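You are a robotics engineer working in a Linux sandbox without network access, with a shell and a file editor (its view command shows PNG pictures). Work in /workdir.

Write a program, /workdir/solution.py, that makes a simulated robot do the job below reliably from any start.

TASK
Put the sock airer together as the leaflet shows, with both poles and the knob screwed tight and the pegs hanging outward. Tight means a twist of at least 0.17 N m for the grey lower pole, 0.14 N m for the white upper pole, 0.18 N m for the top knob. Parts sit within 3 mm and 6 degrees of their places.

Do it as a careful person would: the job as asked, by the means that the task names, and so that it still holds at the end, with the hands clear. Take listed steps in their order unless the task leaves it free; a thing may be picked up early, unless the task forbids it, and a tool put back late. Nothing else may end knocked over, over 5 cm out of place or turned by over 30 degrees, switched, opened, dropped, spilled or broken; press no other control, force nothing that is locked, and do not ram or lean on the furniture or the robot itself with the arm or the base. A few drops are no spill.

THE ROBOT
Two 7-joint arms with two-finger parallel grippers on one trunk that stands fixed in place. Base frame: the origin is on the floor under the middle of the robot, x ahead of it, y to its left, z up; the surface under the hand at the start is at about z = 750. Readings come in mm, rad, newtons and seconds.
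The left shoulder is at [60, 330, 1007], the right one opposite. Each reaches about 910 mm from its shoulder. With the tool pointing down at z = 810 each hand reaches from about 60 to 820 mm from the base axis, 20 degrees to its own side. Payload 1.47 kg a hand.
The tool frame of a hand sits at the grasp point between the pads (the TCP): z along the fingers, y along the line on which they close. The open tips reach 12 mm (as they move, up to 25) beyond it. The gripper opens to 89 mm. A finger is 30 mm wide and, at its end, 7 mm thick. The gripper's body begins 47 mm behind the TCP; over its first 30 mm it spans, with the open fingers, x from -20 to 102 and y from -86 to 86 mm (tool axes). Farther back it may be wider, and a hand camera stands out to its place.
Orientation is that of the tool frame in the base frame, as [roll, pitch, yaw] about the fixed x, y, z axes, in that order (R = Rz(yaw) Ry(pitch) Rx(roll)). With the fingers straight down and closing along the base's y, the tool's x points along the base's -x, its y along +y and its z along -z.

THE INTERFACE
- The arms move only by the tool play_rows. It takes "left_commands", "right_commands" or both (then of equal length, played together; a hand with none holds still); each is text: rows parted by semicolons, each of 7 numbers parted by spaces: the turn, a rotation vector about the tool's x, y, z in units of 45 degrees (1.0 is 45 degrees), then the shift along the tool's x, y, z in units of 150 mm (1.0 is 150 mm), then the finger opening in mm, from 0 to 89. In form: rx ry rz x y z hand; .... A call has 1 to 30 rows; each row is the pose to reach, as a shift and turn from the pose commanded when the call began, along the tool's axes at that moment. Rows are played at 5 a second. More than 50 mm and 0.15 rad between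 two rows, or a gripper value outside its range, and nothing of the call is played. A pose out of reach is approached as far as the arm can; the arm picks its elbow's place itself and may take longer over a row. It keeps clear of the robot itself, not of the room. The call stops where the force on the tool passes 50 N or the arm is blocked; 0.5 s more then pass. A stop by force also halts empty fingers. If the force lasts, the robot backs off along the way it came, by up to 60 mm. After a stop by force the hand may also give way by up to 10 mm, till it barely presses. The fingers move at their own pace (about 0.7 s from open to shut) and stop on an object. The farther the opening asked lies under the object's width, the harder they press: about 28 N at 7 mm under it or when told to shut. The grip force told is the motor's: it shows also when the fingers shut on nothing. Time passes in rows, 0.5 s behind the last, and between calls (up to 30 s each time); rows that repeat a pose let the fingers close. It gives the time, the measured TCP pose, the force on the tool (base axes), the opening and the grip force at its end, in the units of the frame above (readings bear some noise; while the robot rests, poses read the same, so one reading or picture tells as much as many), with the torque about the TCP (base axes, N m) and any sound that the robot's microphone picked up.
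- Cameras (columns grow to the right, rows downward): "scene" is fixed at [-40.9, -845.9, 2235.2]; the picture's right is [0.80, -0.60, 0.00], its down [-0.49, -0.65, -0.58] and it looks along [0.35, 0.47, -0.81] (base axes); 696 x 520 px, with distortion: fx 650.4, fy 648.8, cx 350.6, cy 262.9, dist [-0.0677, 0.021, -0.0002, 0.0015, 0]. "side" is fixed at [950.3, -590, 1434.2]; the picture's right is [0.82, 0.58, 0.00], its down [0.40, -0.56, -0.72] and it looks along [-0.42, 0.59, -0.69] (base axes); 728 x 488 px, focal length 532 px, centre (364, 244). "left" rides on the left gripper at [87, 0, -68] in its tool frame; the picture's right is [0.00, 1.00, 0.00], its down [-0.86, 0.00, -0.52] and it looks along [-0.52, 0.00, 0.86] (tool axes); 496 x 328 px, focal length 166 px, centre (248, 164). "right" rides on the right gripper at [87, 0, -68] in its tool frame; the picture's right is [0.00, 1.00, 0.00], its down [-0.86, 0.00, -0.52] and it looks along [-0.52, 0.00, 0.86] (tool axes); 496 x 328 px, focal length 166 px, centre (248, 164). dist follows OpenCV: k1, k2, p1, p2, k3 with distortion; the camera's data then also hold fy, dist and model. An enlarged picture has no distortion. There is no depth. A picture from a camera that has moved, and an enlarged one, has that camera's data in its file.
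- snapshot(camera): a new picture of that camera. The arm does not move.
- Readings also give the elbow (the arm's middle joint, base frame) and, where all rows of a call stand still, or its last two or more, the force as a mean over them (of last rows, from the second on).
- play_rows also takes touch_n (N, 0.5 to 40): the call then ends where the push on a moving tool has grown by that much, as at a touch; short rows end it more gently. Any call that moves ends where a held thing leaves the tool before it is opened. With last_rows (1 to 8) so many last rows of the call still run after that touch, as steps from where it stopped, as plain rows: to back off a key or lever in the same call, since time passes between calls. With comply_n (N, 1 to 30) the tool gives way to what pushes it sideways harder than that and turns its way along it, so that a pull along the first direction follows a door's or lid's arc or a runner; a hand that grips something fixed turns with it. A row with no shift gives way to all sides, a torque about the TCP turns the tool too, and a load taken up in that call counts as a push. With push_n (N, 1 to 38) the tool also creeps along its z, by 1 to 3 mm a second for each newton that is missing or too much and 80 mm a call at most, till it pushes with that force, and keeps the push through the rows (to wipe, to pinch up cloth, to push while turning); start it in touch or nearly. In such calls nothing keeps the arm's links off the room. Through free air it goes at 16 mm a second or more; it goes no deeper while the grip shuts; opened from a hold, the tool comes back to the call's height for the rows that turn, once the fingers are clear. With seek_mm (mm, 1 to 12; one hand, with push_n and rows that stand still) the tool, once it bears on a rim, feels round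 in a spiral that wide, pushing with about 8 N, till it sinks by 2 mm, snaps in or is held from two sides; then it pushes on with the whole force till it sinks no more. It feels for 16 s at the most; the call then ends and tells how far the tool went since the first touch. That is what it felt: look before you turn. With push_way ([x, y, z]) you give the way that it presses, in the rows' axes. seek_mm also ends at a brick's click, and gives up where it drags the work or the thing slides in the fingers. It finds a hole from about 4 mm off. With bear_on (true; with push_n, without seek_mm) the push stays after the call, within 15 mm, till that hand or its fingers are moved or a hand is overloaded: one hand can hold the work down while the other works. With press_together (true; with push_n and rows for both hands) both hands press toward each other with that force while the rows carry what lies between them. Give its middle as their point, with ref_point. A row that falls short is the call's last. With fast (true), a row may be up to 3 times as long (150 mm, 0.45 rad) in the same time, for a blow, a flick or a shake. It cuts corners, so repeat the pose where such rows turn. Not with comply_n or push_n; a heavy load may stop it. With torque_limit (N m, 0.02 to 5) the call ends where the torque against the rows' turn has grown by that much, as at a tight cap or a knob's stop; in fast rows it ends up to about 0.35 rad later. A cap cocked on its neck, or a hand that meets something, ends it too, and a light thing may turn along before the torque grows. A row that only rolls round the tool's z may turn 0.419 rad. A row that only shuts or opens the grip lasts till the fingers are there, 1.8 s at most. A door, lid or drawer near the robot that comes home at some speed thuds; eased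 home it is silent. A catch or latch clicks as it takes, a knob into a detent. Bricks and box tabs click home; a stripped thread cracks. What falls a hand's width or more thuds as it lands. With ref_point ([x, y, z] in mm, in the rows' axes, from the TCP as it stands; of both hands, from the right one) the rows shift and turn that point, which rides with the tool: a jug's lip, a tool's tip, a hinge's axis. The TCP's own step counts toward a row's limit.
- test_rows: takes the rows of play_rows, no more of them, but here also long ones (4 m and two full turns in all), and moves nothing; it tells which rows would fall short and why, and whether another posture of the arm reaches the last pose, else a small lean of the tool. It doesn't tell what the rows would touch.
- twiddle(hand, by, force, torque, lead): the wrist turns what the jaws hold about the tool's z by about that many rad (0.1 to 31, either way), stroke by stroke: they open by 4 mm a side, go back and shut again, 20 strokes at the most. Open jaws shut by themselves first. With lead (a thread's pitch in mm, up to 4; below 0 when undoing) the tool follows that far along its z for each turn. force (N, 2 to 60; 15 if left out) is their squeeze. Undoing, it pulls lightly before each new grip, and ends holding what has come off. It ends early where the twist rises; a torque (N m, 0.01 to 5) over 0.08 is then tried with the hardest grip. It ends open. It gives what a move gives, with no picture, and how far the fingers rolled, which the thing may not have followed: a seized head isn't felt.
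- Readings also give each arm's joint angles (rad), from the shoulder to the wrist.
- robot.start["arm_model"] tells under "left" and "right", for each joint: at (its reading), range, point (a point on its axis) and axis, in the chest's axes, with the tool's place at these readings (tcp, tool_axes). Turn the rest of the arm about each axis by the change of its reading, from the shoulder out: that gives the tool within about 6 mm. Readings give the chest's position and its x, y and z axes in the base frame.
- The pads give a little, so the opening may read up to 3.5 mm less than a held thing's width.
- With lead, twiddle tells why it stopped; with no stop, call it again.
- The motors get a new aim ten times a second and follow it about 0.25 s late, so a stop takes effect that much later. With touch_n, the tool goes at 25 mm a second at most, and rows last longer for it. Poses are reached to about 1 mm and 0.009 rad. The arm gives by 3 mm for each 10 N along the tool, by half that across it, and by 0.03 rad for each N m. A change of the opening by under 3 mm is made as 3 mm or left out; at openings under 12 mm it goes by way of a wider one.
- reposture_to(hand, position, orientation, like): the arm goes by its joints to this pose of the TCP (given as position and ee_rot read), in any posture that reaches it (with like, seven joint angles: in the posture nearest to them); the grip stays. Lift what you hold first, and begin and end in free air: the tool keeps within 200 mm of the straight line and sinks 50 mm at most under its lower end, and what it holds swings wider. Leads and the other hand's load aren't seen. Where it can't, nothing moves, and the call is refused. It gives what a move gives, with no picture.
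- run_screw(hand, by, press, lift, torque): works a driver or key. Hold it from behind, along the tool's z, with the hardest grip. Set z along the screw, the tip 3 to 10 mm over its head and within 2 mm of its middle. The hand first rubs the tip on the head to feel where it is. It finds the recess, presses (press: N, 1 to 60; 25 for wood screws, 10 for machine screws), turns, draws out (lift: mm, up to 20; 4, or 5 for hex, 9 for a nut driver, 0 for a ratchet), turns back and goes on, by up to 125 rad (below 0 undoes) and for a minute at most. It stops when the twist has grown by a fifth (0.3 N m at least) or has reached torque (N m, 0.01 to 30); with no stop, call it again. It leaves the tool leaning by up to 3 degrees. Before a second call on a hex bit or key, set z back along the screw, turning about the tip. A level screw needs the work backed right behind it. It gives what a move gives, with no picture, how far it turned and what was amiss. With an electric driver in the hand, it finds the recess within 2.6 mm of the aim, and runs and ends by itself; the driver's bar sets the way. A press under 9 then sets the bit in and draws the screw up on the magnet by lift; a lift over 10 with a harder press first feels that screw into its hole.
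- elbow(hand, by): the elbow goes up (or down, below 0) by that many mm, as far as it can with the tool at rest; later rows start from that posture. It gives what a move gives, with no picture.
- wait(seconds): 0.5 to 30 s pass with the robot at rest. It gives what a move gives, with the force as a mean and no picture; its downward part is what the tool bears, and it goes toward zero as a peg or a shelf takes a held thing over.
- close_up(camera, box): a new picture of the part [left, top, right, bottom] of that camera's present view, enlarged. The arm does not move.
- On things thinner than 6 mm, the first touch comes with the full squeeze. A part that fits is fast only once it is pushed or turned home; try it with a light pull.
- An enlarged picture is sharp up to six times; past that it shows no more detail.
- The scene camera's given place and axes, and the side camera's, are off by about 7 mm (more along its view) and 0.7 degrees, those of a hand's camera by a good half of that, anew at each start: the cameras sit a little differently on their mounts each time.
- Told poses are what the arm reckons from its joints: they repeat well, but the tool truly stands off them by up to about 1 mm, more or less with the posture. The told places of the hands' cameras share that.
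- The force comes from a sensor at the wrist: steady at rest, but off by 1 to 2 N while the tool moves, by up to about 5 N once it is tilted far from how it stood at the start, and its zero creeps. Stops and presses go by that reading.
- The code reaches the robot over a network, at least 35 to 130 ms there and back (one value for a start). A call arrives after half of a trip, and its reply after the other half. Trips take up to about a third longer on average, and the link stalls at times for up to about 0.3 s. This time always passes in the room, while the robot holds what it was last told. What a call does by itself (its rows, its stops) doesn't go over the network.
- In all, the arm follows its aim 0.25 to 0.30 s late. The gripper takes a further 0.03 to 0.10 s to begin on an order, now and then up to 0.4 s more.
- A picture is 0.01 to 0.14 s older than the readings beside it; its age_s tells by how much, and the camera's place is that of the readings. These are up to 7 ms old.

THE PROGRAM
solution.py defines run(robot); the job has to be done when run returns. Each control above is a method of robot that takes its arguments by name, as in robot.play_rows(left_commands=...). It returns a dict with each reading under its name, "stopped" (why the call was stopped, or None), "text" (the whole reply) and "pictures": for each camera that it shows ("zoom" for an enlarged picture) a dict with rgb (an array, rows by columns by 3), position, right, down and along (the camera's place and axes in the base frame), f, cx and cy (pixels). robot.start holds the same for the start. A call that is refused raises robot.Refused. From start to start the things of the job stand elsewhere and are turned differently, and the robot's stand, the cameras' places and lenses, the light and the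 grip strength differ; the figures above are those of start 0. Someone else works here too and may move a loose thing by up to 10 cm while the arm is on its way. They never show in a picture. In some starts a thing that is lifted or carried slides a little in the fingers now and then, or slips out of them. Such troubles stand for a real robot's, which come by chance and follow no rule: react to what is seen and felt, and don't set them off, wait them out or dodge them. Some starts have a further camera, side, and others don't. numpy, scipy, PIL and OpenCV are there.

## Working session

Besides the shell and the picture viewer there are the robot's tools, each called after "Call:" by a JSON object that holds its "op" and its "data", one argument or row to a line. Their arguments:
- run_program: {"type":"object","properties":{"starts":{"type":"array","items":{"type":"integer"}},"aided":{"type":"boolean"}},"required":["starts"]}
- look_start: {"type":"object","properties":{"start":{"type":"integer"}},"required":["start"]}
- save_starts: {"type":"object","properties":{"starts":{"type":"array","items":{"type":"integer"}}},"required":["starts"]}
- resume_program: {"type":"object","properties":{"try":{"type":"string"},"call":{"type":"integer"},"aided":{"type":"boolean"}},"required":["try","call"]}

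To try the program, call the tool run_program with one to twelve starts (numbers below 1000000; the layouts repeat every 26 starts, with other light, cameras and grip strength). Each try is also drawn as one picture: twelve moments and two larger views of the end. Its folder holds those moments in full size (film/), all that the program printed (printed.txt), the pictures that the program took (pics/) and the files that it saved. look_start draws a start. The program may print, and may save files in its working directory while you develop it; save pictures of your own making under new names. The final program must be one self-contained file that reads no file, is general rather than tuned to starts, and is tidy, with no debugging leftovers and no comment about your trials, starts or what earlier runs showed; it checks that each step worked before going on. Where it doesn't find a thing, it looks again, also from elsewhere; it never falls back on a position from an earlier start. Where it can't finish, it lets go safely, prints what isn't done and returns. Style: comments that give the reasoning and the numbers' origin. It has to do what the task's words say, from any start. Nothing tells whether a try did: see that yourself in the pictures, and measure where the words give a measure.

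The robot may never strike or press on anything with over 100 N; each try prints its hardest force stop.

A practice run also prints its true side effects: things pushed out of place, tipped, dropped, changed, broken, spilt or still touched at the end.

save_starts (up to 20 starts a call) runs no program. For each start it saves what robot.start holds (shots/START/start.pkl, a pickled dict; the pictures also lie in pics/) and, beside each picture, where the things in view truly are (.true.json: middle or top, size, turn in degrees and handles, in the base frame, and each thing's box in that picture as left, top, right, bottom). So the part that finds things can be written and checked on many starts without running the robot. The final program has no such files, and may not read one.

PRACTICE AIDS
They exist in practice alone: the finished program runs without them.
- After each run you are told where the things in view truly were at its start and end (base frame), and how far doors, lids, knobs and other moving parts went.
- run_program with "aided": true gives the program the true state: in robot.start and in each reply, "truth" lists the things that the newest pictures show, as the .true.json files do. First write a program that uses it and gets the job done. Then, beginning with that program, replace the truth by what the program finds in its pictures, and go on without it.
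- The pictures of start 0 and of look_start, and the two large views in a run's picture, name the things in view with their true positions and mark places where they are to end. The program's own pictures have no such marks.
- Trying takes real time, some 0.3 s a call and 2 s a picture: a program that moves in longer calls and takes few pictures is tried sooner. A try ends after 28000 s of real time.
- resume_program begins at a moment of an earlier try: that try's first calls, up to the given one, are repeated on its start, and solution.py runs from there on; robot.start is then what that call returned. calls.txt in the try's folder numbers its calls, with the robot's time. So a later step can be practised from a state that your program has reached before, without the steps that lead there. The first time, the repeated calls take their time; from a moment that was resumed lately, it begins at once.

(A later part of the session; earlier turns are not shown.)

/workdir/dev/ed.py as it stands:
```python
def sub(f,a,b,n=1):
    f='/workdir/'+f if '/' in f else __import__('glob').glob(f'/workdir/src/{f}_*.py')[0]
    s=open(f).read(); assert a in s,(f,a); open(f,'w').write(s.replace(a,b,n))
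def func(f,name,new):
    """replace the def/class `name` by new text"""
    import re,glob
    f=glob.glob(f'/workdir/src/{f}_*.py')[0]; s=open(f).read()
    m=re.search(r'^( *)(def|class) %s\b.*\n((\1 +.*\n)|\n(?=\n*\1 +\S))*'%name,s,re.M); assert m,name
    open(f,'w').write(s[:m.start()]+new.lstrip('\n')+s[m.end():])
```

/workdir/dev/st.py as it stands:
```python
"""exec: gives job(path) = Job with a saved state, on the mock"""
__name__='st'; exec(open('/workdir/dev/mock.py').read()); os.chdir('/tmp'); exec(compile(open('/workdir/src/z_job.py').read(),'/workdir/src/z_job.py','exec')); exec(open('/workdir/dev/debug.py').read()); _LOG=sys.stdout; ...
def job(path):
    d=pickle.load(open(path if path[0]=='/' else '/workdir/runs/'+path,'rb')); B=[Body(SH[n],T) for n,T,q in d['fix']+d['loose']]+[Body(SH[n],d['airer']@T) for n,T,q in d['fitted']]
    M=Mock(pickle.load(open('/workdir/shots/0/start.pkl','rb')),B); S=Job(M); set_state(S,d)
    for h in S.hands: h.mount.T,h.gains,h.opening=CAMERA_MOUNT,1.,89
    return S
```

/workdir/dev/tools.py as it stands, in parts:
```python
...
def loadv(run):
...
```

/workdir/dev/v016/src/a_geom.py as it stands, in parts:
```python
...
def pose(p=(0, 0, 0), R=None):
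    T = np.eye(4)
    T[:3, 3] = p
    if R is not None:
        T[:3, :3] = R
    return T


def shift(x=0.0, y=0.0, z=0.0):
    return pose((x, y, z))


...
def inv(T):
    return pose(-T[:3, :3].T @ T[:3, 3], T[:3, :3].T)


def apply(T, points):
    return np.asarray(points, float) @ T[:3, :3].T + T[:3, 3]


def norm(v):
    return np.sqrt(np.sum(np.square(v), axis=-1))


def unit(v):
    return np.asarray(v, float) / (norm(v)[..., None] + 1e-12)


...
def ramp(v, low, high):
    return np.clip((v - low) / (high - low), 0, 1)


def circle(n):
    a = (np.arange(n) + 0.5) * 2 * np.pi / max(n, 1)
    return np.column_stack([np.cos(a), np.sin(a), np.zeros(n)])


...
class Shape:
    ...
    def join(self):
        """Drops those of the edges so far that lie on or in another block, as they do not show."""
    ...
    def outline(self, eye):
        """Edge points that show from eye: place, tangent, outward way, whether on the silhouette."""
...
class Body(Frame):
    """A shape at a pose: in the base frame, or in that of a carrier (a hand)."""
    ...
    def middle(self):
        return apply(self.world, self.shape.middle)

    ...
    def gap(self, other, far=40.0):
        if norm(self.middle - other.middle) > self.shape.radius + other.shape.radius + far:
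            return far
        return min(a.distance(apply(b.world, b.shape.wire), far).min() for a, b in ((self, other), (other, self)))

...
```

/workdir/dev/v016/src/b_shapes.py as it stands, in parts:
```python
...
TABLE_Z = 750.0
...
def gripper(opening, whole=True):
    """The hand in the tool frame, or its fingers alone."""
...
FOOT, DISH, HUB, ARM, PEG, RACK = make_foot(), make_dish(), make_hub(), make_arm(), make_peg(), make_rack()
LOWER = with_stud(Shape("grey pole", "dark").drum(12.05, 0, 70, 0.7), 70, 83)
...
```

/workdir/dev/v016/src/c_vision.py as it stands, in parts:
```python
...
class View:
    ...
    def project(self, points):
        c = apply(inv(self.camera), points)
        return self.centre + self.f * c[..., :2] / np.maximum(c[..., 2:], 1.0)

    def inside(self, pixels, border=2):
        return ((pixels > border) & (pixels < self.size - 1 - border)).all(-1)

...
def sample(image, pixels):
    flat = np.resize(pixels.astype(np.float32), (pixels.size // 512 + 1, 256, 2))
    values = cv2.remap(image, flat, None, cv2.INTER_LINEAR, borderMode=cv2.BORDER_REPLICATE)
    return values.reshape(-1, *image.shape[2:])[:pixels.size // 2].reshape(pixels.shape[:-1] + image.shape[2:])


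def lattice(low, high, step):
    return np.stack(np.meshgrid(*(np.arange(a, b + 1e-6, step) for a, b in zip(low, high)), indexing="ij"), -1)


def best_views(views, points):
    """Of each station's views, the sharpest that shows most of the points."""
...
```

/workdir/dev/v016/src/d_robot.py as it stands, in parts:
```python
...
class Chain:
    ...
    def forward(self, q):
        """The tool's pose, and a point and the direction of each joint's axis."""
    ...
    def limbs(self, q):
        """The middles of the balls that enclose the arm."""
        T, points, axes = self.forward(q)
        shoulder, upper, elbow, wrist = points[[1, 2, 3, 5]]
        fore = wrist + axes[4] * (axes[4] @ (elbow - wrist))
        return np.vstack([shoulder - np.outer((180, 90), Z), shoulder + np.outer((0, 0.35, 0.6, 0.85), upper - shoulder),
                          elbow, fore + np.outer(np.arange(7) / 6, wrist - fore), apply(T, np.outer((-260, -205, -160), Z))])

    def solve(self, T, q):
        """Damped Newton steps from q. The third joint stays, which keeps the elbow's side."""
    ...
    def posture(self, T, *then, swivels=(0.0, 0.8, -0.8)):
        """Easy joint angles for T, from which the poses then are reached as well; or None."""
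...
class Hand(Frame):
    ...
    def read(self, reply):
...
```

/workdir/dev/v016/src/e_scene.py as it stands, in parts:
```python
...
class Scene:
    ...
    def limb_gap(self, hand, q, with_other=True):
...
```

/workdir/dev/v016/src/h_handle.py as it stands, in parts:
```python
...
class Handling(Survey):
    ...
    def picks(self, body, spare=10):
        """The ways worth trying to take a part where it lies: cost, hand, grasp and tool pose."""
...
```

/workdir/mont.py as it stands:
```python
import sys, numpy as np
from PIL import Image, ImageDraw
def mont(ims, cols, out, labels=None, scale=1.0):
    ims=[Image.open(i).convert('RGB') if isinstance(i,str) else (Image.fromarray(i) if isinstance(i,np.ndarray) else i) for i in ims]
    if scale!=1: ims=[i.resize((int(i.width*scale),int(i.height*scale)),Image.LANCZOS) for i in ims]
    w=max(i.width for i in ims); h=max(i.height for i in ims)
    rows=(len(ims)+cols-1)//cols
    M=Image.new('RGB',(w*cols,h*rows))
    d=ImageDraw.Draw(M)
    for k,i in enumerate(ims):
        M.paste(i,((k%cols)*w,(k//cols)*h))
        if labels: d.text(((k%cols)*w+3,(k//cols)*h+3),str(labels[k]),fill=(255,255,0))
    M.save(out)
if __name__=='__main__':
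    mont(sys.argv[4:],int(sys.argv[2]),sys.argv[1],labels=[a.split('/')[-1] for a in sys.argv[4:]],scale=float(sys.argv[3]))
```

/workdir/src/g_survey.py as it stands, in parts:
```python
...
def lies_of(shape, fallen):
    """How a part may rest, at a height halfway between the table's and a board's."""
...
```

View /workdir/pics/a.png

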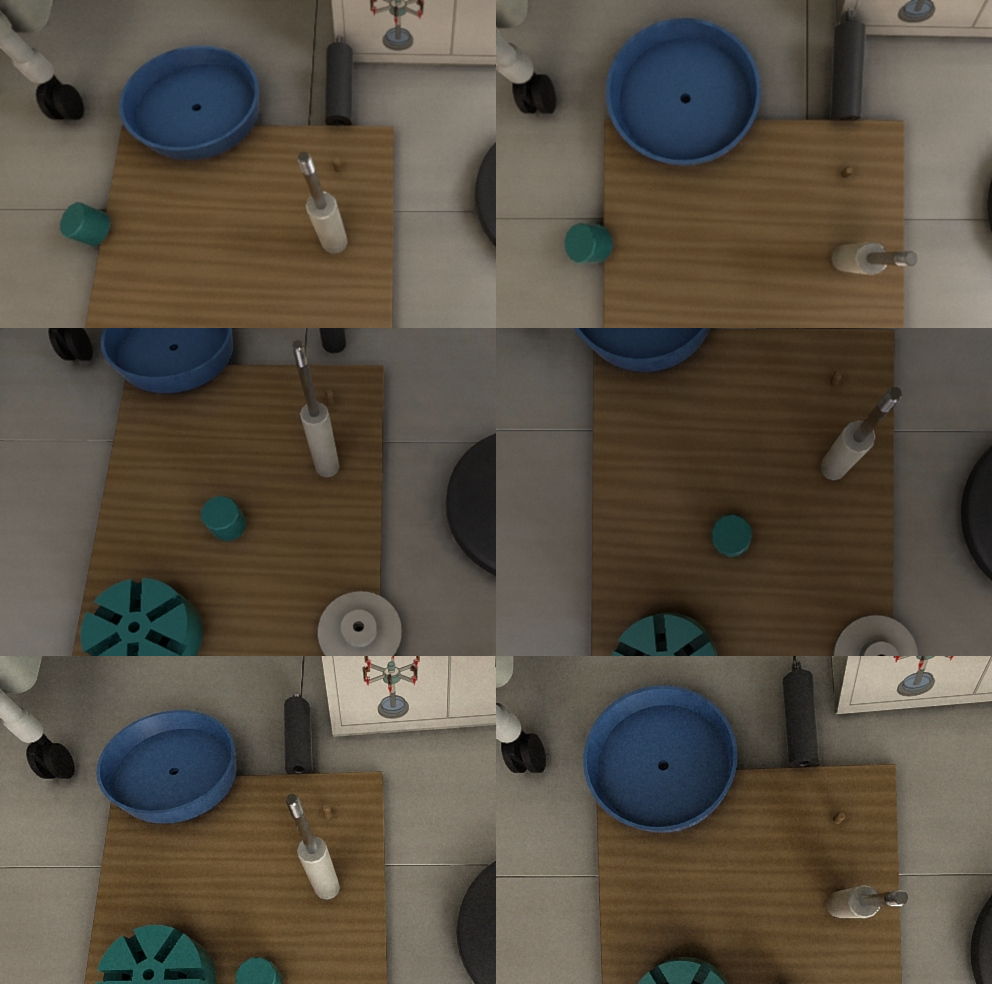

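```bash
cd /workdir; grep -c "left the tool" runs/01[0-6]_start*/log.txt | grep -v ":0"; grep -h "left the tool" runs/01[0-5]_start*/log.txt | grep -v TROUBLE | cut -c1-120; grep -v '   \. [lr] ' runs/016_start14/log.txt | sed -n '/SAVED grey/,/SAVED whit/p' | cut -c1-200 | head -24; N=14 ./rng 016_start18 176 182 all;  N=8 ./rng 016_start18 190 204
```

```text
runs/012_start28/log.txt:2
runs/014_start109/log.txt:2
runs/014_start115/log.txt:2
runs/016_start18/log.txt:4
runs/016_start23/log.txt:2
[406 807 63 p99]    . r play  [ 540.4 -313.8  841.7] e [0. 0. 0.] F [-0.2  0.1 -0.2] M [-0.03 -0.02 -0.01] w 0.00 22.70 
[826 1486 133 p208]    . r play  [ 569.8 -326.8  834.3] e [0. 0. 0.] F [ 0.8 -0.4  0.3] M [0.05 0.14 0.07] w 0.00 23.00 
[148 211 38 p50]    . l repo  [544.2  97.4 995.4] e [0. 0. 0.] F [  0.3   0.9 -13.1] M [ 0.07  0.14 -0.06] w 0.00 20.20 
[224 300 41 p69] === SAVED grey1
[277 347 72 p96] found <grey pole [747.3 144.8 761.6] tilt89.8 yaw104.3 q0.87>
[277 347 72 p96] no grasp <grey pole [747.3 144.8 761.6] tilt89.8 yaw104.3 q0.87> 24 0
[277 347 72 p96] DRAG left <grey pole [747.3 144.8 761.6] tilt89.8 yaw104.3 q0.87> [ 0.01 24.    0.  ] T([780.   126.63 795.16] [116.6 116.6  13. ]) True
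[284 389 72 p96] LOST <grey pole [747.3 144.8 761.6] tilt89.8 yaw104.3 q0.87>
[284 389 72 p96] TROUBLE there is no getting at the grey pole
[292 402 80 p99] found <grey pole [740.2 170.  761.7] tilt90.0 yaw104.3 q0.88>
[292 402 80 p99] no grasp <grey pole [740.2 170.  761.7] tilt90.0 yaw104.3 q0.88> 24 0
[292 402 80 p99] DRAG left <grey pole [740.2 170.  761.7] tilt90.0 yaw104.3 q0.88> [ 11.99 -20.79  -0.  ] T([759.34 204.95 794.91] [116.7 116.7  13.7]) True
[297 421 80 p99] LOST <grey pole [740.2 170.  761.7] tilt90.0 yaw104.3 q0.88>
[297 421 80 p99] TROUBLE there is no getting at the grey pole
[305 434 87 p102] found <grey pole [747.5 153.9 762.7] tilt90.9 yaw104.9 q0.88>
[305 434 87 p102] PICK left <grey pole [747.5 153.9 762.7] tilt90.9 yaw104.9 q0.88> w 24 cost 0.50 False T([762.47 160.91 779.2 ] [168.5  22.2   0.7]) 48
[310 446 87 p103] hover 0.87 [-0.27 -0.18 -0.28]
[317 456 87 p104] held 0.77 1 T([ 0.01 -0.24  0.69] [ 0.   0.3 -0. ])
[317 456 87 p104] PASS left grey pole to w 24 T([ 0.    0.   67.02] [  61.6 -169.1   -0. ]) True T([ 565.79 -108.44 1030.33] [ 42.2 -28.4  19.5])
[327 470 88 p106] passing 0.84 T([0.08 1.54 0.33] [ 2.6 -0.3  0. ])
[335 480 88 p107] held 0.87 1 T([-0.2  -0.34 -0.06] [-0.1 -0.1  0. ])
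[335 480 88 p107] FIT right grey pole [ 0.  0. 20.] T([535.8  -83.36 837.09] [177.1  31.2   0.1])
[356 510 89 p110] airer True T([536.77 -84.2  749.8 ] [0. 0. 0.]) 0 [0.69, 0.95]
[356 510 90 p110] lined up 3 0.90 T([-0.43 -0.97 -0.83] [-1.   0.6 -0. ]) base 0.88 T([-0.16  0.51  0.17] [0.1 0.  0. ]) 749.91
[362 519 90 p110] proud [-0.45 -0.13  4.18] [0.  0.5 0. ]
[369 525 90 p112] airer True T([536.54 -84.55 749.92] [0.  0.  0.3]) 0 [0.87, 0.9]
[369 525 90 p112] INSPECT <grey pole [535.9 -83.6 774.8] tilt0.2 yaw160.1 q0.91> 2 T([ 0.59 -0.32  4.68] [-0.2 -0.   0. ]) z 24.9
176 p53 . l wait {'seconds': 0.5} [750.8 311.3 833.3] e [0.3 0.4 0.1] F [0.6 -0.3 0.2] M [0.04 0.07 0.04] w 27.20 0.20
177 p54 hover 0.92 [0.11 0.18 -0.43]
178 p54 . l play {'touch_n': 6.0} [750.7 312.9 828.2] e [-0.1 0.7 0.3] F [0. -0.1 0.3] M [0.02 -0.01 0.02] w 27.20 0.00
179 p54 . l play {'touch_n': 6.0} [752.3 322.5 789.] e [0.1 0.7 -0.1] F [0. -0.2 0.3] M [0.02 -0.01 0.02] w 27.20 0.00
180 p54 . l play [751.6 321.8 789.1] e [-0.6 0. 0.] F [-0.1 -0.3 0.8] M [0.14 0.05 0.05] w 6.80 28.10
181 p54 . l play {'touch_n': 12} [752.5 322.2 803.9] e [0. 0. 0.] F [-0.1 -0.5 0.3] M [0.06 -0.01 0.02] w 0.00 20.70 stopped in row 6 (left hand): the held thing left the tool
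181 p54 TROUBLE lifting the dish was stopped: stopped in row 6 (left hand): the held thing left the tool; the commanded pose is now the measured one
182 p54 . l play [752.5 322.1 804.] e [0. -0.1 0.1] F [-0.2 -0.3 0.3] M [0.04 -0.04 0.01] w 0.00 20.40
182 p54 LOST <dish [763.9 383.8 772.7] tilt0.2 yaw-0.0 q0.92>
192 p57 found <dish [763.3 384.8 758.1] tilt0.1 yaw0.0 q0.84>
192 p57 PICK left <dish [763.3 384.8 758.1] tilt0.1 yaw0.0 q0.84> w 3 cost 0 True T([752.41 323.01 789.25] [-165.4 14.4 -1.9]) 27
199 p58 hover 0.93 [0.06 0.14 -0.21]
203 p58 LOST <dish [763.3 384.9 757.9] tilt0.1 yaw0.0 q0.93>
203 p58 TROUBLE the fingers met something at the dish
```

```bash
cd /workdir; sed -n 1,150p src/c_vision.py; sed -n '/^def carve/,$p' src/c_vision.py
```

```text
# ----------------------------------------------------------------------------------------
# Measuring: the shapes' edges are fitted to the edges in pictures.
# ----------------------------------------------------------------------------------------
STATION_SLACK = (7e-4, 0.4)     # rad and mm by which a hand stands off its told pose


def tint_of(rgb, tint):
    """How much white-balanced colours are like a part of that tint, and unlike what it lies on."""
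    r, g, b = (rgb[..., i] + 4.0 for i in range(3))
    if tint == "orange":        # gloss pales a peg to the saturation of wood, but it stays redder
        return ramp(1 - g / r - np.clip(0.5 - 0.46 * b / r, 0.16, 0.33), -0.02, 0.015) * ramp(r, 20, 30)
    if tint == "teal":
        return ramp(1 - r / g, 0.22, 0.40) * ramp(g / b, 0.75, 0.88) * ramp(g, 14, 24)
    if tint == "blue":
        return ramp(1 - r / b, 0.28, 0.42) * ramp(b / g, 1.15, 1.30) * ramp(b, 20, 32)
    if tint == "warm":
        return ramp(1 - b / r, 0.22, 0.34) * ramp(1 - g / r, 0.1, 0.17) * ramp(r, 20, 30)
    if tint == "wood":
        return ramp(1 - b / r, 0.15, 0.35)
    return 0.8 * (np.log(b) if tint == "white" else -np.log(r))


class View:
    """A picture, with the pose of the hand (station) and of the camera on that hand (mount)."""

    def __init__(self, picture, station, mount, gains=1.0, own=()):
        self.rgb, self.gains = picture["rgb"], np.float32(gains)
        self.f, self.centre = picture["f"], np.array([picture["cx"], picture["cy"]]) - 0.5
        self.size = np.array(self.rgb.shape[1::-1])
        self.station, self.mount, self.own = station, mount, list(own)
        self.smooth = cv2.GaussianBlur(self.rgb.astype(np.float32), (0, 0), 0.9) * self.gains
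        self.tint = functools.cache(lambda tint: tint_of(self.smooth, tint).astype(np.float32))
        self.clear = functools.cache(lambda others: 1 - self.cover([*self.own, *others], 1))

    @property
    def camera(self):
        return self.station.T @ self.mount.T

    @property
    def eye(self):
        return self.camera[:3, 3]

    def project(self, points):
        c = apply(inv(self.camera), points)
        return self.centre + self.f * c[..., :2] / np.maximum(c[..., 2:], 1.0)

    def inside(self, pixels, border=2):
        return ((pixels > border) & (pixels < self.size - 1 - border)).all(-1)

    def ray(self, pixels):
        xy = (np.asarray(pixels, float) - self.centre) / self.f
        return unit(np.concatenate([xy, np.ones_like(xy[..., :1])], -1)) @ self.camera[:3, :3].T

    def on_level(self, pixels, z):
        way = self.ray(pixels)
        return self.eye + way * (z - self.eye[2]) / np.minimum(way[..., 2:], -1e-3)

    def cover(self, bodies, grow=0):
        """A mask of the pixels that the bodies take up."""
        mask = np.zeros(self.rgb.shape[:2], np.uint8)
        for body in bodies:
            for corners, _, _ in body.shape.blocks:
                points = apply(body.world, corners)
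                if apply(inv(self.camera), points)[:, 2].min() > 5:
                    cv2.fillConvexPoly(mask, cv2.convexHull(np.int32(self.project(points) * 4)), 1, shift=2)
        return cv2.dilate(mask, np.ones((2 * grow + 1,) * 2, np.uint8)).astype(np.float32)

    def mask(self, tint, others):
        """Where a part of that tint shows. Off the boards, a warm patch is a peg unless it is wide: the floor."""
        if tint != "orange":
            return self.tint(tint)
        wood = self.cover([body for body in others if body.shape.tint == "wood"], 2 + int(self.f / 200))
        n = int(22 * self.f / max(self.eye[2] - TABLE_Z, 150))
        floor = cv2.dilate(cv2.erode(self.tint("warm") * (1 - wood) * (1 - self.tint(tint)), np.ones((n, n))),
                           np.ones((2 * n, 2 * n)))
        return np.maximum(self.tint(tint), self.tint("warm") * (1 - wood) * (floor < 0.3))

    def hidden(self, points, others=()):
        eye, hidden = self.eye, np.zeros(len(points), bool)
        for body in [*self.own, *others]:
            hidden |= body.hides(eye, points)
        return hidden

    def behind(self, points, others):
        """As hidden, for very many points: by way of a coarse picture of distances."""
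        grid = np.stack(np.meshgrid(*(np.arange(0, n, 4) for n in self.size)), -1)
        eye, ends = self.eye, self.eye + 2000 * self.ray(grid.reshape(-1, 2))
        depth = 2000 * np.min([body.entry(eye, ends) for body in [*self.own, *others]], 0).reshape(grid.shape[:2])
        return norm(points - eye) > sample(depth, self.project(points) / 4) + 3


def sample(image, pixels):
    flat = np.resize(pixels.astype(np.float32), (pixels.size // 512 + 1, 256, 2))
    values = cv2.remap(image, flat, None, cv2.INTER_LINEAR, borderMode=cv2.BORDER_REPLICATE)
    return values.reshape(-1, *image.shape[2:])[:pixels.size // 2].reshape(pixels.shape[:-1] + image.shape[2:])


def lattice(low, high, step):
    return np.stack(np.meshgrid(*(np.arange(a, b + 1e-6, step) for a, b in zip(low, high)), indexing="ij"), -1)


def best_views(views, points):
    """Of each station's views, the sharpest that shows most of the points."""
    best = {}
    for view in sorted(views, key=lambda v: (min(0.8, v.inside(v.project(points)).mean()), v.f)):
        if view.inside(view.project(points.mean(0))):
            best[view.station] = view
    return list(best.values())


def find_edges(body, view, reach, others):
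    """Looks for each visible edge point of body within reach (mm) across its expected place.

    Gives the points, the pixels that a mm's shift of each moves it across its edge, how many
    pixels off the edge was found, a weight (0: none found), and whether it is on the silhouette.
    """
    W, C = body.world, view.camera
    places, tangents, outs, outer, shown = body.shape.outline(apply(inv(W), C[:3, 3]))
    points = apply(W, places)
    pixels = view.project(points)
    shown &= view.inside(pixels, 4)
    shown[shown] = ~view.hidden(points[shown], [o for o in others if o is not body])
    points, pixels, outer = points[shown], pixels[shown], outer[shown]
    if not len(points):
        return None
    along = unit(view.project(points + 0.1 * tangents[shown] @ W[:3, :3].T) - pixels)
    across = along[:, ::-1] * (1, -1)
    across *= np.sign(dot(across, view.project(points + 0.1 * outs[shown] @ W[:3, :3].T) - pixels))[:, None]
    c = apply(inv(C), points)
    scale = view.f / c[:, 2]
    lever = np.column_stack([across, -dot(across, c[:, :2]) / c[:, 2]]) * scale[:, None] @ C[:3, :3].T

    span = max(2.0, reach * np.median(scale))
    steps = np.arange(-int(span) - 4, int(span) + 5)
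    strip = pixels[:, None] + across[:, None] * steps[:, None]
    colours = sum(sample(view.smooth, strip + along[:, None] * k) for k in (-1.5, 0, 1.5)) / 3
    change = norm(colours[:, 3:-1] - colours[:, 1:-3])
    contrast = change / (colours[:, 2:-2].mean(-1) + 25)
    tint = tint_of(colours, body.shape.tint)
    fall = np.clip(tint[:, :-4] - tint[:, 4:], 0, 0.6) * outer[:, None]
    peak = (change[:, 1:-1] >= change[:, :-2]) & (change[:, 1:-1] > change[:, 2:]) & (contrast[:, 1:-1] > 0.03)
    strength = (np.minimum(contrast, 0.2) * (1 + 10 * fall))[:, 1:-1] * peak
    best = np.argmax(strength * np.exp(-np.square(steps[3:-3] / span)), 1)
    rows = np.arange(len(best))
    before, top, after = (change[rows, best + k] for k in range(3))
    off = steps[3:-3][best] + np.clip(0.5 * (before - after) / (before - 2 * top + after - 1e-6), -0.5, 0.5)
    weight = ramp(strength[rows, best], 0.02, 0.12) * np.where(outer, 1.0, 0.4)
    body.shown, body.across = shown, across  #DEV
    return points, lever, off, weight, outer

def carve(shape, views, middle, span, others, most=10):
    """Likely poses, in any lie, of a brightly tinted shape within span of middle.

    Each point of space scores by how many of the views show the tint there. Random poses are
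    bred till the shape's inside covers the best-scoring points.
    """
    random, step = np.random.default_rng(0), shape.radius / 20
    low, high = middle - span - shape.radius, middle + span + shape.radius
    low[2] = max(low[2], TABLE_Z - 2 * step)
    space = lattice(low, high, step)
    points, worth = space.reshape(-1, 3), 0.0
    for view in views:
        pixels = view.project(points)
        tinted = sample(view.mask(shape.tint, others), pixels)
        claimed = sample(view.cover([o for o in others if o.shape.tint == shape.tint]), pixels) > 0.5
        worth = worth + np.where(claimed | view.behind(points, others) | ~view.inside(pixels), 0.3, 2.5 * tinted - 1.5)
    worth, hopeful = worth / len(views), np.flatnonzero(worth > 0)
    worth[points[:, 2] < TABLE_Z - 1] = -1.5
    for body in others:
        worth[hopeful[body.distance(points[hopeful], 1) < -1]] = -1.5
    seeds = points[worth > 0.5 * worth.max() + 0.2]
    if not len(seeds):
        return []
    worth = np.pad(worth.reshape(space.shape[:3]), 1, constant_values=-1.5)
    inside = random.uniform(shape.low, shape.high, (4000, 3))
    inside = inside[np.abs(shape.distance(inside) + 0.9) < 0.6][:130] - shape.middle

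    def score(places, turns):
        cells = ((inside @ turns.transpose(0, 2, 1) + places[:, None] - low) / step + 1.5).astype(int)
        return worth.flat[np.ravel_multi_index(cells.T, worth.shape, mode="clip")].mean(0)

    places = seeds[random.integers(len(seeds), size=12000)] + random.normal(0, step, (12000, 3))
    turns = Rotation.random(len(places), random_state=random).as_matrix()
    scores = score(places, turns)
    for keep, spread in ((300, 1), (200, 0.8), (150, 0.6), (100, 0.45), (80, 0.3), (60, 0.2), (60, 0.12)):
        kept = np.argsort(-scores)[:keep].repeat(24)
        change = random.normal(0, spread, (len(kept), 6)) * (np.arange(len(kept)) % 24 > 0)[:, None]
        places = places[kept] + change[:, :3] * shape.radius / 12
        turns = turns[kept] @ Rotation.from_rotvec(change[:, 3:] * (0.15, 0.15, 0.4)).as_matrix()
        scores = score(places, turns)
        best = scores.reshape(keep, 24).argmax(1) + 24 * np.arange(keep)
        places, turns, scores = places[best], turns[best], scores[best]
    found = []
    for i in np.argsort(-scores):
        T = pose(places[i], turns[i]) @ pose(-shape.middle)
        if not any(close(T, other, shape.radius / 6, 0.45) for _, other in found):
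            found.append((scores[i], T))
    return found[:most]


def find_tinted(shape, views, low, high, others, most):
    """The parts of a brightly tinted shape in an area, however they lie.

    Points of space that look tinted from every station mark where to search. Each part that is
    found accounts for its pixels, so that parts that touch are told apart.
    """
    points = lattice((*low, TABLE_Z + 3), (*high, TABLE_Z + 75), shape.radius / 8).reshape(-1, 3)
    stations = list({view.station: 0 for view in views})
    views = [(stations.index(view.station), view) for view in sorted(views, key=lambda v: v.f)]
    votes, shown = np.zeros((2, len(stations), len(points)), bool)
    for i, view in views:
        pixels = view.project(points)
        inside = view.inside(pixels)
        mask = cv2.dilate(cv2.blur(view.mask(shape.tint, others), (2, 2)), np.ones((3, 3)))
        votes[i, inside], shown[i, inside] = sample(mask, pixels[inside]) > 0.6, True
    some = votes.sum(0) >= 2
    points, votes, shown = points[some], votes[:, some], shown[:, some]
    for i, view in dict(views).items():
        votes &= votes[i] | ~shown[i] | view.hidden(points, others)

    found, known = [], [body for body in others if body.shape.tint == shape.tint]
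    for _ in range(most + 4):
        for i, view in views if known else ():
            pixels = view.project(points)
            votes[i] &= ~view.inside(pixels) | (sample(view.cover(known, 2 + int(view.f / 300)), pixels) < 0.5)
        alive = votes.sum(0) >= 2
        if alive.sum() < 10 or len(found) == most:
            break
        cloud, weight = points[alive], votes[:, alive].sum(0) ** 2
        groups = norm(cloud[::len(cloud) // 300 + 1, None] - cloud) < 0.8 * shape.radius
        group = groups[np.argmax(groups @ weight)]
        middle = weight[group] @ cloud[group] / weight[group].sum()
        near = best_views([view for _, view in views], middle + 0.8 * shape.radius * circle(4))
        around = [body for body in [*others, *found] if norm(body.middle - middle) < body.shape.radius + 200]
        guesses, known = carve(shape, near, middle, 0.6 * shape.radius, around), []
        guesses = [(score, Body(shape, T)) for score, T in guesses if score > max(0.4, guesses[0][0] - 0.2)]
        for _, body in guesses:
            fit([body], near, {body: (0.3, 4)}, (3, 2, 1.5), around)
        guesses.sort(key=lambda guess: -guess[0] / 2 - guess[1].quality)
        for _, body in guesses[:3]:
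            fit([body], near, {body: (0.3, 4)}, (3, 2, 2, 1.5, 1, 1, 0.7), around)
        if guesses:
            known = [max(guesses[:3], key=lambda guess: guess[0] / 2 + guess[1].quality)[1]]
            found += known
        else:
            votes[:, norm(points - middle) < 0.8 * shape.radius] = False
    return found
```

```bash
cd /workdir; cat >> dev/st.py <<'EOF'
def homed(S):
    for h in S.hands:
        q=h.chain.posture(h.home); h.q,h.T,h.aim,h.limbs=q,h.home,h.home,h.chain.limbs(q); h.body=Body(gripper(30),h.T)
        m=h.robot.H[h.side]; m.q,m.T=q,h.home
    return S
def why(S,body,spare=10,most=12):
    for cost,hand,g,T in sorted(S.picks(body,spare),key=lambda p:p[0])[:most]:
        M=[Body(gripper(round(g.width+8)),T@shift(z=-b)) for b in (0,20,45)]+[Body(gripper(round(g.width)),shift(z=45)@T)]
        gaps={o.shape.name+('*' if o is body else ''):round(float(min(m.gap(o) for m in (M[:3] if o is body else M))),1) for o in sorted(S.bodies,key=lambda o:-min(m.gap(o) for m in M))}
        q=hand.chain.posture(T@shift(z=-45),shift(z=45)@T,T)
        print('%.1f'%cost,hand.side[0],T[:3,3].round(),'ap',T[:3,2].round(1),'x',T[:3,0].round(1),'low %.1f'%(M[0].lowest-750),{k:v for k,v in gaps.items() if v<1.5},None if q is None else 'limb %.0f'%S.limb_gap(hand,hand.chain.solve(T,q),False))
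EOF
cat > /tmp/t2.py <<'EOF'
exec(open('/workdir/dev/st.py').read())
S=homed(job('016_start18/state_arm1.pkl')); why(S,[b for b in S.loose if b.shape is ARM][0]); print()
S=homed(job('016_start20/state_grey1.pkl')); why(S,[b for b in S.loose if b.shape is LOWER][0]); print()
c=S.right.chain
for q3 in (0.6,.5,.4,.3,.2,0):
    T,p,a=c.forward(np.array([0,.5,0,q3,0,1,0])); print(q3,norm(p[5]-p[1]).round(),norm(apply(T,-250*Z)-p[1]).round(),end='; ')
print(c.range)
EOF
python /tmp/t2.py; ./sv 016_start21 134 135 136
```

```text
2.0 r [679. -11. 777.] ap [ 0. -0. -1.] x [ 0.9  0.5 -0. ] low 1.7 {} limb -8
2.0 r [630. -38. 777.] ap [ 0. -0. -1.] x [ 0.9  0.5 -0. ] low 2.1 {'rack': -3.8} limb -6
2.2 l [679. -11. 777.] ap [ 0. -0. -1.] x [ 0.9  0.5 -0. ] low 1.7 {} limb -4
2.5 l [630. -38. 777.] ap [ 0. -0. -1.] x [ 0.9  0.5 -0. ] low 2.1 {'rack': -3.8} limb -22
2.6 l [679. -11. 777.] ap [ 0. -0. -1.] x [-0.9 -0.5  0. ] low 1.7 {} limb -4
2.8 l [630. -38. 777.] ap [ 0. -0. -1.] x [-0.9 -0.5  0. ] low 2.1 {'arm': -12.5, 'rack': -3.8} limb -22
3.0 r [630. -38. 777.] ap [ 0. -0. -1.] x [-0.9 -0.5  0. ] low 2.1 {'arm': -12.5, 'rack': -3.8} limb -4
3.0 r [679. -11. 777.] ap [ 0. -0. -1.] x [-0.9 -0.5  0. ] low 1.7 {} limb -6

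0.5 l [862. 132. 814.] ap [ 0.4 -0.2 -0.9] x [ 0.8 -0.3  0.5] low 34.6 {} None
0.8 l [859. 134. 811.] ap [ 0.7 -0.2 -0.7] x [ 0.6 -0.2  0.7] low 32.7 {'white pole': -1.8} limb -10
0.8 l [858. 131. 811.] ap [ 0.7 -0.  -0.7] x [0.7 0.  0.7] low 32.6 {'white pole': -14.8} limb -9
0.8 l [860. 136. 811.] ap [ 0.6 -0.5 -0.7] x [ 0.5 -0.4  0.7] low 32.4 {} limb 3
0.9 l [859. 127. 811.] ap [ 0.7  0.2 -0.7] x [0.6 0.2 0.7] low 32.3 {'white pole': -1.7} limb -6
0.9 l [863. 139. 811.] ap [ 0.4 -0.6 -0.7] x [ 0.3 -0.6  0.7] low 32.2 {} limb -3
1.3 l [863. 139. 811.] ap [ 0.4 -0.6 -0.7] x [-0.3  0.6 -0.7] low 30.1 {} limb -3
1.4 l [862. 132. 814.] ap [ 0.4 -0.2 -0.9] x [-0.8  0.3 -0.5] low 34.6 {} None
1.5 l [859. 127. 811.] ap [ 0.7  0.2 -0.7] x [-0.6 -0.2 -0.7] low 29.5 {'white pole': -1.7} limb -6
1.5 l [860. 136. 811.] ap [ 0.6 -0.5 -0.7] x [-0.5  0.4 -0.7] low 29.3 {} limb 3
1.7 l [858. 131. 811.] ap [ 0.7 -0.  -0.7] x [-0.7 -0.  -0.7] low 29.1 {'white pole': -15.5} limb -9
1.7 l [859. 134. 811.] ap [ 0.7 -0.2 -0.7] x [-0.6  0.2 -0.7] low 29.1 {'white pole': -1.8} limb -10

0.6 646.0 719.0; 0.5 648.0 720.0; 0.4 649.0 720.0; 0.3 648.0 718.0; 0.2 646.0 714.0; 0 636.0 701.0; [[-3.05  3.05]
 [-2.02  2.06]
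 [-3.05  3.05]
 [-0.05  3.16]
 [-3.05  3.05]
 [-1.66  3.11]
 [-3.05  3.05]]
```

View /workdir/pics/a.png

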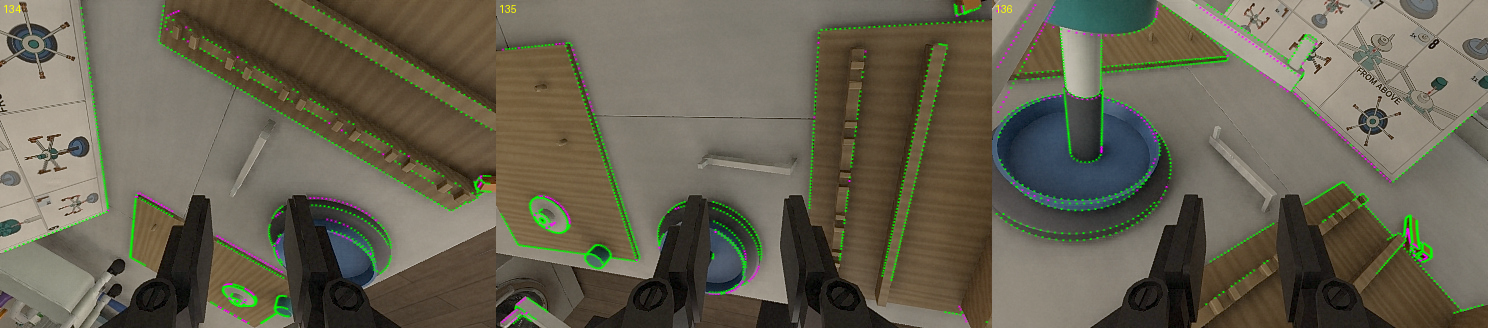

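```bash
cd /workdir; for s in 18 21 23; do echo "== $s"; grep -E "found <arm|DRAG" runs/016_start$s/log.txt | tail -n +7 | sed -E 's/^\[[0-9]+ [0-9]+ [0-9]+ //; s/found <arm//; s/ +/ /g' | cut -c1-75 | tr '\n' ' '; echo; done; for s in 19 24; do echo "== $s"; grep -E "found <grey|DRAG" runs/016_start$s/log.txt | sed -E 's/^\[[0-9]+ [0-9]+ [0-9]+ //; s/found <grey pole//; s/ +/ /g' | cut -c1-75 | tr '\n' ' '; echo; done;  ./sv 016_start23 136 137 138 139 140 141
```

```text
== 18
p135] [700.1 -5.2 754.1] tilt90.8 yaw-151.3 q0.78> p147] [699.7 -5.6 754.5] tilt88.4 yaw-151.4 q0.77> p150] [699.9 -5.7 754.9] tilt87.4 yaw-151.4 q0.82> p153] [700. -5.3 754.6] tilt88.0 yaw-151.4 q0.77> p156] [700.6 -6. 756.3] tilt82.6 yaw-151.4 q0.77> p159] [700.3 -5.4 755. ] tilt87.2 yaw-151.3 q0.81> p162] [ 645.2 -148.5 754.6] tilt89.6 yaw-179.9 q0.77> p165] [700.4 -6. 754.9] tilt87.3 yaw-151.6 q0.71> p168] [699.9 -5.7 754.1] tilt90.1 yaw-151.3 q0.73> p171] [700. -4.3 756.8] tilt80.6 yaw-151.3 q0.50> p174] [700. -5.6 754.7] tilt88.0 yaw-151.5 q0.78> p177] [700.3 -5.7 755.4] tilt85.5 yaw-151.3 q0.76> 
== 21
p137] [757.7 -91.5 754. ] tilt94.2 yaw-178.3 q0.72> p140] [ 683.6 -159.3 753.5] tilt95.4 yaw-93.5 q0.78> p143] [ 632.8 -136.9 751.7] tilt98.7 yaw-179.2 q0.73> p146] [ 645.8 -146.6 753.7] tilt84.9 yaw-1.2 q0.80> p149] [ 584.6 -148.6 752.8] tilt93.0 yaw-0.5 q0.73> p152] [ 742.6 -150.9 754.2] tilt87.3 yaw177.6 q0.71> p200] [657.2 73.2 757.6] tilt109.2 yaw-89.9 q0.71> p200] DRAG right <arm [657.2 73.2 757.6] tilt109.2 yaw-89.9 q0.71> [-24. 0. p203] [642. -34.3 754.2] tilt89.3 yaw84.1 q0.88> p206] [641.9 -34.3 754.5] tilt88.5 yaw84.2 q0.79> p209] [699.8 -81.6 777.6] tilt0.1 yaw-91.3 q0.71> p213] [ 616.6 -139. 762.9] tilt93.7 yaw0.1 q0.56> 
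== 23
p139] [ 727.7 -129.4 770.3] tilt61.4 yaw164.5 q0.53> p142] [ 731.2 -117.5 762.6] tilt90.7 yaw165.9 q0.73> p142] DRAG right <arm [ 731.2 -117.5 762.6] tilt90.7 yaw165.9 q0.73> [-17.3 p145] [ 712.3 -128.2 762.6] tilt87.9 yaw166.2 q0.85> p145] DRAG right <arm [ 712.3 -128.2 762.6] tilt87.9 yaw166.2 q0.85> [-24.  p148] [ 691.9 -127.6 763.6] tilt85.0 yaw168.5 q0.79> p148] DRAG right <arm [ 691.9 -127.6 763.6] tilt85.0 yaw168.5 q0.79> [-24.  p151] [ 671.3 -126.9 763.4] tilt85.4 yaw168.9 q0.77> p151] DRAG right <arm [ 671.3 -126.9 763.4] tilt85.4 yaw168.9 q0.77> [-24.  p154] [ 650. -126.5 762.7] tilt87.9 yaw169.7 q0.86> p154] DRAG right <arm [ 650. -126.5 762.7] tilt87.9 yaw169.7 q0.86> [-24. - p157] [ 628.4 -126.5 762.5] tilt88.4 yaw170.0 q0.87> p157] DRAG right <arm [ 628.4 -126.5 762.5] tilt88.4 yaw170.0 q0.87> [-20.  p160] [ 608.7 -125.2 762.3] tilt91.4 yaw169.7 q0.78> p160] DRAG right <arm [ 608.7 -125.2 762.3] tilt91.4 yaw169.7 q0.78> [-24.  p163] [ 595.5 -125. 763.2] tilt96.2 yaw170.2 q0.81> p163] DRAG right <arm [ 595.5 -125. 763.2] tilt96.2 yaw170.2 q0.81> [-24. - p166] [ 586. -125.5 763. ] tilt96.1 yaw170.3 q0.84> p166] DRAG right <arm [ 586. -125.5 763. ] tilt96.1 yaw170.3 q0.84> [-24. - p169] [ 577.6 -125.8 764.2] tilt97.4 yaw170.1 q0.88> p169] DRAG right <arm [ 577.6 -125.8 764.2] tilt97.4 yaw170.1 q0.88> [-24.  
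== 19
p91] [ 466.1 -309.9 752.7] tilt4.6 yaw0.0 q0.68> p95] [ 358.3 -211.6 751.9] tilt8.9 yaw0.2 q0.66> p99] [ 436. -336.5 760.8] tilt90.2 yaw89.3 q0.71> p102] [ 505.9 -286.7 769.6] tilt88.2 yaw-91.1 q0.50> p105] [ 500.3 -285.9 765.4] tilt91.9 yaw-91.1 q0.59> p108] [ 362.1 -176.1 762.7] tilt90.9 yaw-0.2 q0.43> p112] [ 451.6 -252.9 758.1] tilt0.5 yaw-0.1 q0.57> p116] [ 438.4 -273.1 771.6] tilt91.6 yaw-2.0 q0.70> p119] [ 432.6 -336.3 769.6] tilt86.0 yaw97.1 q0.28> p122] [ 555.3 -404.4 758.3] tilt1.6 yaw0.1 q0.55> p135] [350.5 255.3 751.6] tilt7.4 yaw-0.9 q0.60> p166] [734.8 81.3 761.5] tilt81.9 yaw89.9 q0.88> p166] DRAG left <grey pole [734.8 81.3 761.5] tilt81.9 yaw89.9 q0.88> [-0.0 
== 24
p82] [357.4 53. 752.8] tilt13.7 yaw-2.2 q0.72> p86] [366.3 -3.3 763.7] tilt91.7 yaw-1.7 q0.37> p90] [ 437.7 -142.6 767.1] tilt94.5 yaw91.9 q0.57> p93] [ 357.4 -211. 751.8] tilt8.8 yaw11.1 q0.67> p97] [ 482.4 -309.4 760.3] tilt10.8 yaw1.5 q0.52> p100] [ 525.6 -202.9 769.6] tilt86.9 yaw86.1 q0.36> p103] [ 550.9 -136.5 774.3] tilt99.3 yaw83.1 q0.63> p124] [ 365.1 -169.4 758.4] tilt6.6 yaw10.9 q0.64> p128] [ 436.1 -194.9 758.7] tilt3.3 yaw-1.0 q0.53> p132] [ 598.2 -136.7 769.7] tilt88.4 yaw-84.3 q0.53> p153] [ 368.6 -169.7 750.2] tilt1.1 yaw0.0 q0.56> p157] [ 530.8 -203. 769.6] tilt86.9 yaw-95.0 q0.46> 
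```

View /workdir/pics/a.png

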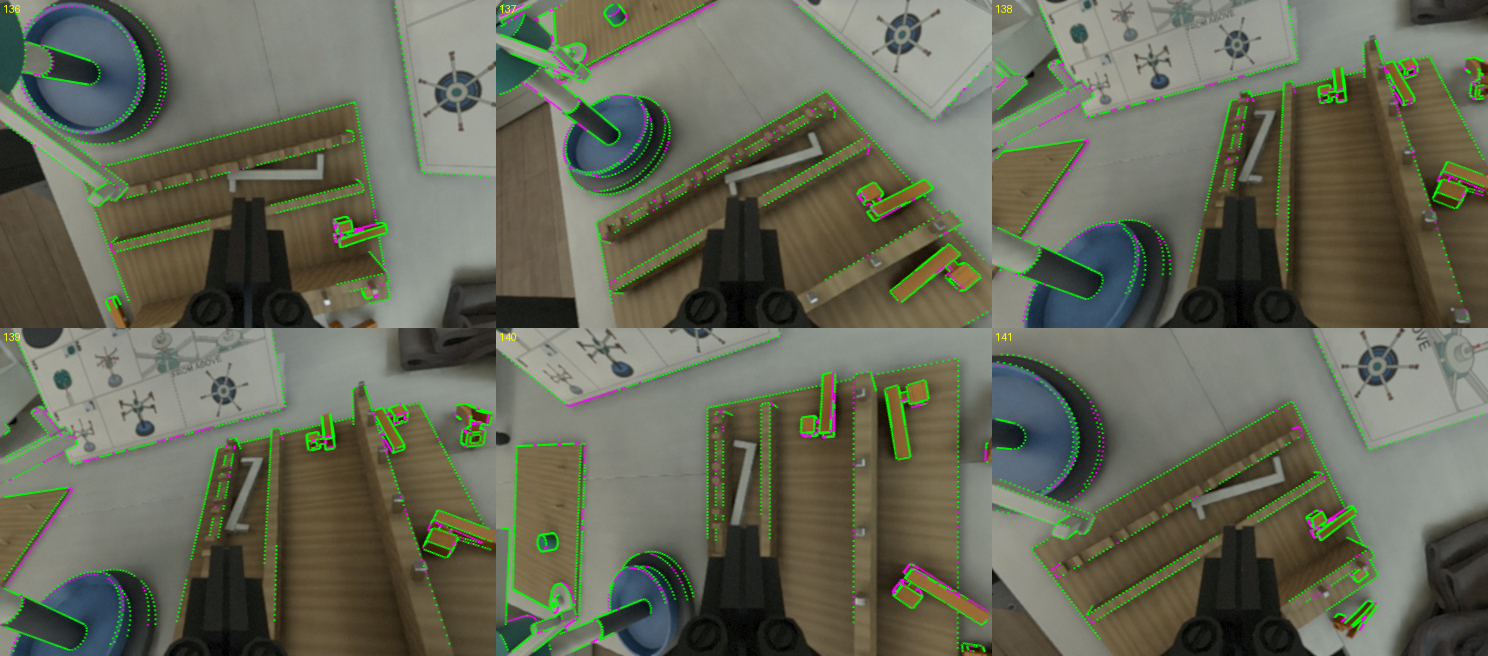

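```bash
cd /workdir; cat > /tmp/e7.py <<'EOF'
exec(open('/workdir/dev/ed.py').read())
func('c','sweep','''
def sweep(shape, lies, views, low, high, others=(), step=3.0, most=5):
    """Likely poses of a shape: slides it, in each of the lies, over the area from low to high (x, y),
    and ranks the places by how much of its silhouette the tint falls across. A fall on one side
    only is the edge of something larger, and counts for nothing; nor does wood inside a part."""
    grid = lattice((-8 * step, -8 * step, 0), (8 * step, 8 * step, 0), step).reshape(-1, 1, 3)
    small, found = shape.radius < 70, []
    for x, y in itertools.product(*(np.arange(a + 8 * step, b + 8 * step, 17 * step) for a, b in zip(low, high))):
        near = grid + (x, y, TABLE_Z + 15)
        if shape.tint in ("teal", "blue") and max(sample(v.tint(shape.tint), v.project(near)).max() for v in views) < 0.5:
            continue
        sharpest = best_views(views, near.mean(0) + (8 * step + shape.radius) * circle(8)) if small else views
        for T in shift(x, y) @ np.array(lies) if sharpest else ():
            total = count = 0.0
            for view in sharpest:
                points, _, outs, outer, shown = shape.outline(apply(inv(T), view.eye))
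                some = np.flatnonzero(outer & shown)
                some = some[np.linspace(0, len(some) - 1, 36).astype(int)]
                inner, beyond = (view.project(grid + apply(T, points[some] + k * step * outs[some])) for k in (-1, 1))
                tint, clear = view.tint(shape.tint), view.clear(tuple(others))
                valid = sample(clear, beyond) * sample(clear, inner) * view.inside(beyond)
                fall = ramp(sample(tint, inner) - sample(tint, beyond), 0.02, WHITE if shape.tint == "white" else 0.2) * valid
                if small:
                    fall *= 1 - sample(view.tint("warm"), inner)
                    total -= norm(fall @ unit((beyond - inner).mean(0))) / len(some)
                total, count = total + fall.mean(1), count + valid.mean(1)
            score = total / (count + 0.3)
            found.append((score.max(), pose(grid[score.argmax(), 0]) @ T))
    found.sort(key=lambda f: -f[0])
    return found[:most]
''')
EOF
python /tmp/e7.py; cat > dev/fallen.py <<'EOF'
exec(open('/workdir/dev/tools.py').read())
WHITE=float(sys.argv[1])
CASES=[('016_start21',range(134,137),ARM,(654,17),125),('016_start18',range(132,135),ARM,(654,-26),125),('016_start18',range(159,162),ARM,(654,-26),125),('016_start23',range(136,139),ARM,(681,-105),125),
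('016_start19',range(32,41),LOWER,(775,81),200),('016_start24',range(32,41),LOWER,(780,240),200),('016_start14',range(32,41),LOWER,(787,155),200)]
for run,idx,shape,spot,span in CASES:
    V=loadv(run); views=[V[i]() for i in idx]; state=V[idx[-1]+10]().state if shape is LOWER else views[0].state
    for v in views: v.own.append(v.other)
    others=[b for b in state if b.shape.tint and b.shape.tint!='wood']; t=time.time(); spot=np.array(spot)
    G=sweep(shape,lies_of(shape,True),views,spot-span,spot+span,others,most=400); t=time.time()-t
    B=[(s,Body(shape,T)) for s,T in G]
    print(run,' '.join('%.2f/%d'%(s,norm(b.middle[:2]-spot)) for s,b in B[:8]),'| first false',next(('%.2f %s'%(s,b.middle.round()) for s,b in B if norm(b.middle[:2]-spot)>50),None),'%.0fs'%t,flush=True)
EOF
python dev/fallen.py 0.2 > /tmp/o1 2>&1 & python dev/fallen.py 0.08 > /tmp/o2 2>&1; wait; cat /tmp/o1 /tmp/o2
```

```text
016_start21 0.34/13 0.33/13 0.33/19 0.33/10 0.32/8 0.32/13 0.32/19 0.32/10 | first false 0.22 [604.  45. 758.] 11s
016_start18 0.51/1 0.51/4 0.48/4 0.47/2 0.43/4 0.41/1 0.38/70 0.37/72 | first false 0.38 [586.  -7. 758.] 11s
016_start18 0.54/2 0.50/4 0.46/4 0.45/2 0.45/2 0.42/34 0.41/29 0.41/4 | first false 0.37 [604. -52. 758.] 12s
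016_start23 0.80/2 0.72/6 0.58/2 0.58/5 0.52/2 0.47/6 0.45/26 0.45/26 | first false 0.33 [ 622. -146.  758.] 9s
016_start19 0.71/4 0.71/2 0.69/4 0.67/1 0.64/4 0.64/11 0.63/5 0.62/2 | first false 0.32 [830.  70. 766.] 14s
016_start24 0.82/19 0.76/16 0.73/16 0.63/19 0.60/19 0.59/19 0.58/20 0.50/19 | first false 0.32 [751. 445. 766.] 12s
016_start14 0.78/5 0.77/14 0.71/5 0.68/14 0.63/4 0.63/4 0.62/5 0.60/4 | first false 0.56 [752. 357. 766.] 14s
016_start21 0.40/13 0.40/10 0.39/19 0.39/21 0.39/8 0.38/10 0.37/8 0.37/28 | first false 0.27 [610.  72. 758.] 15s
016_start18 0.63/1 0.63/4 0.57/4 0.55/4 0.55/2 0.51/1 0.49/31 0.48/32 | first false 0.45 [598. -46. 758.] 9s
016_start18 0.64/2 0.63/4 0.56/2 0.56/4 0.55/2 0.51/29 0.49/28 0.49/4 | first false 0.46 [601. -46. 758.] 10s
016_start23 0.83/2 0.78/6 0.62/5 0.60/2 0.55/2 0.49/6 0.49/4 0.47/29 | first false 0.38 [562. -38. 758.] 8s
016_start19 0.71/4 0.71/2 0.69/4 0.67/1 0.64/4 0.64/11 0.63/5 0.62/2 | first false 0.32 [830.  70. 766.] 10s
016_start24 0.82/19 0.76/16 0.73/16 0.63/19 0.60/19 0.59/19 0.58/20 0.50/19 | first false 0.32 [751. 445. 766.] 11s
016_start14 0.78/5 0.77/14 0.71/5 0.68/14 0.63/4 0.63/4 0.62/5 0.60/4 | first false 0.56 [752. 357. 766.] 13s
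```

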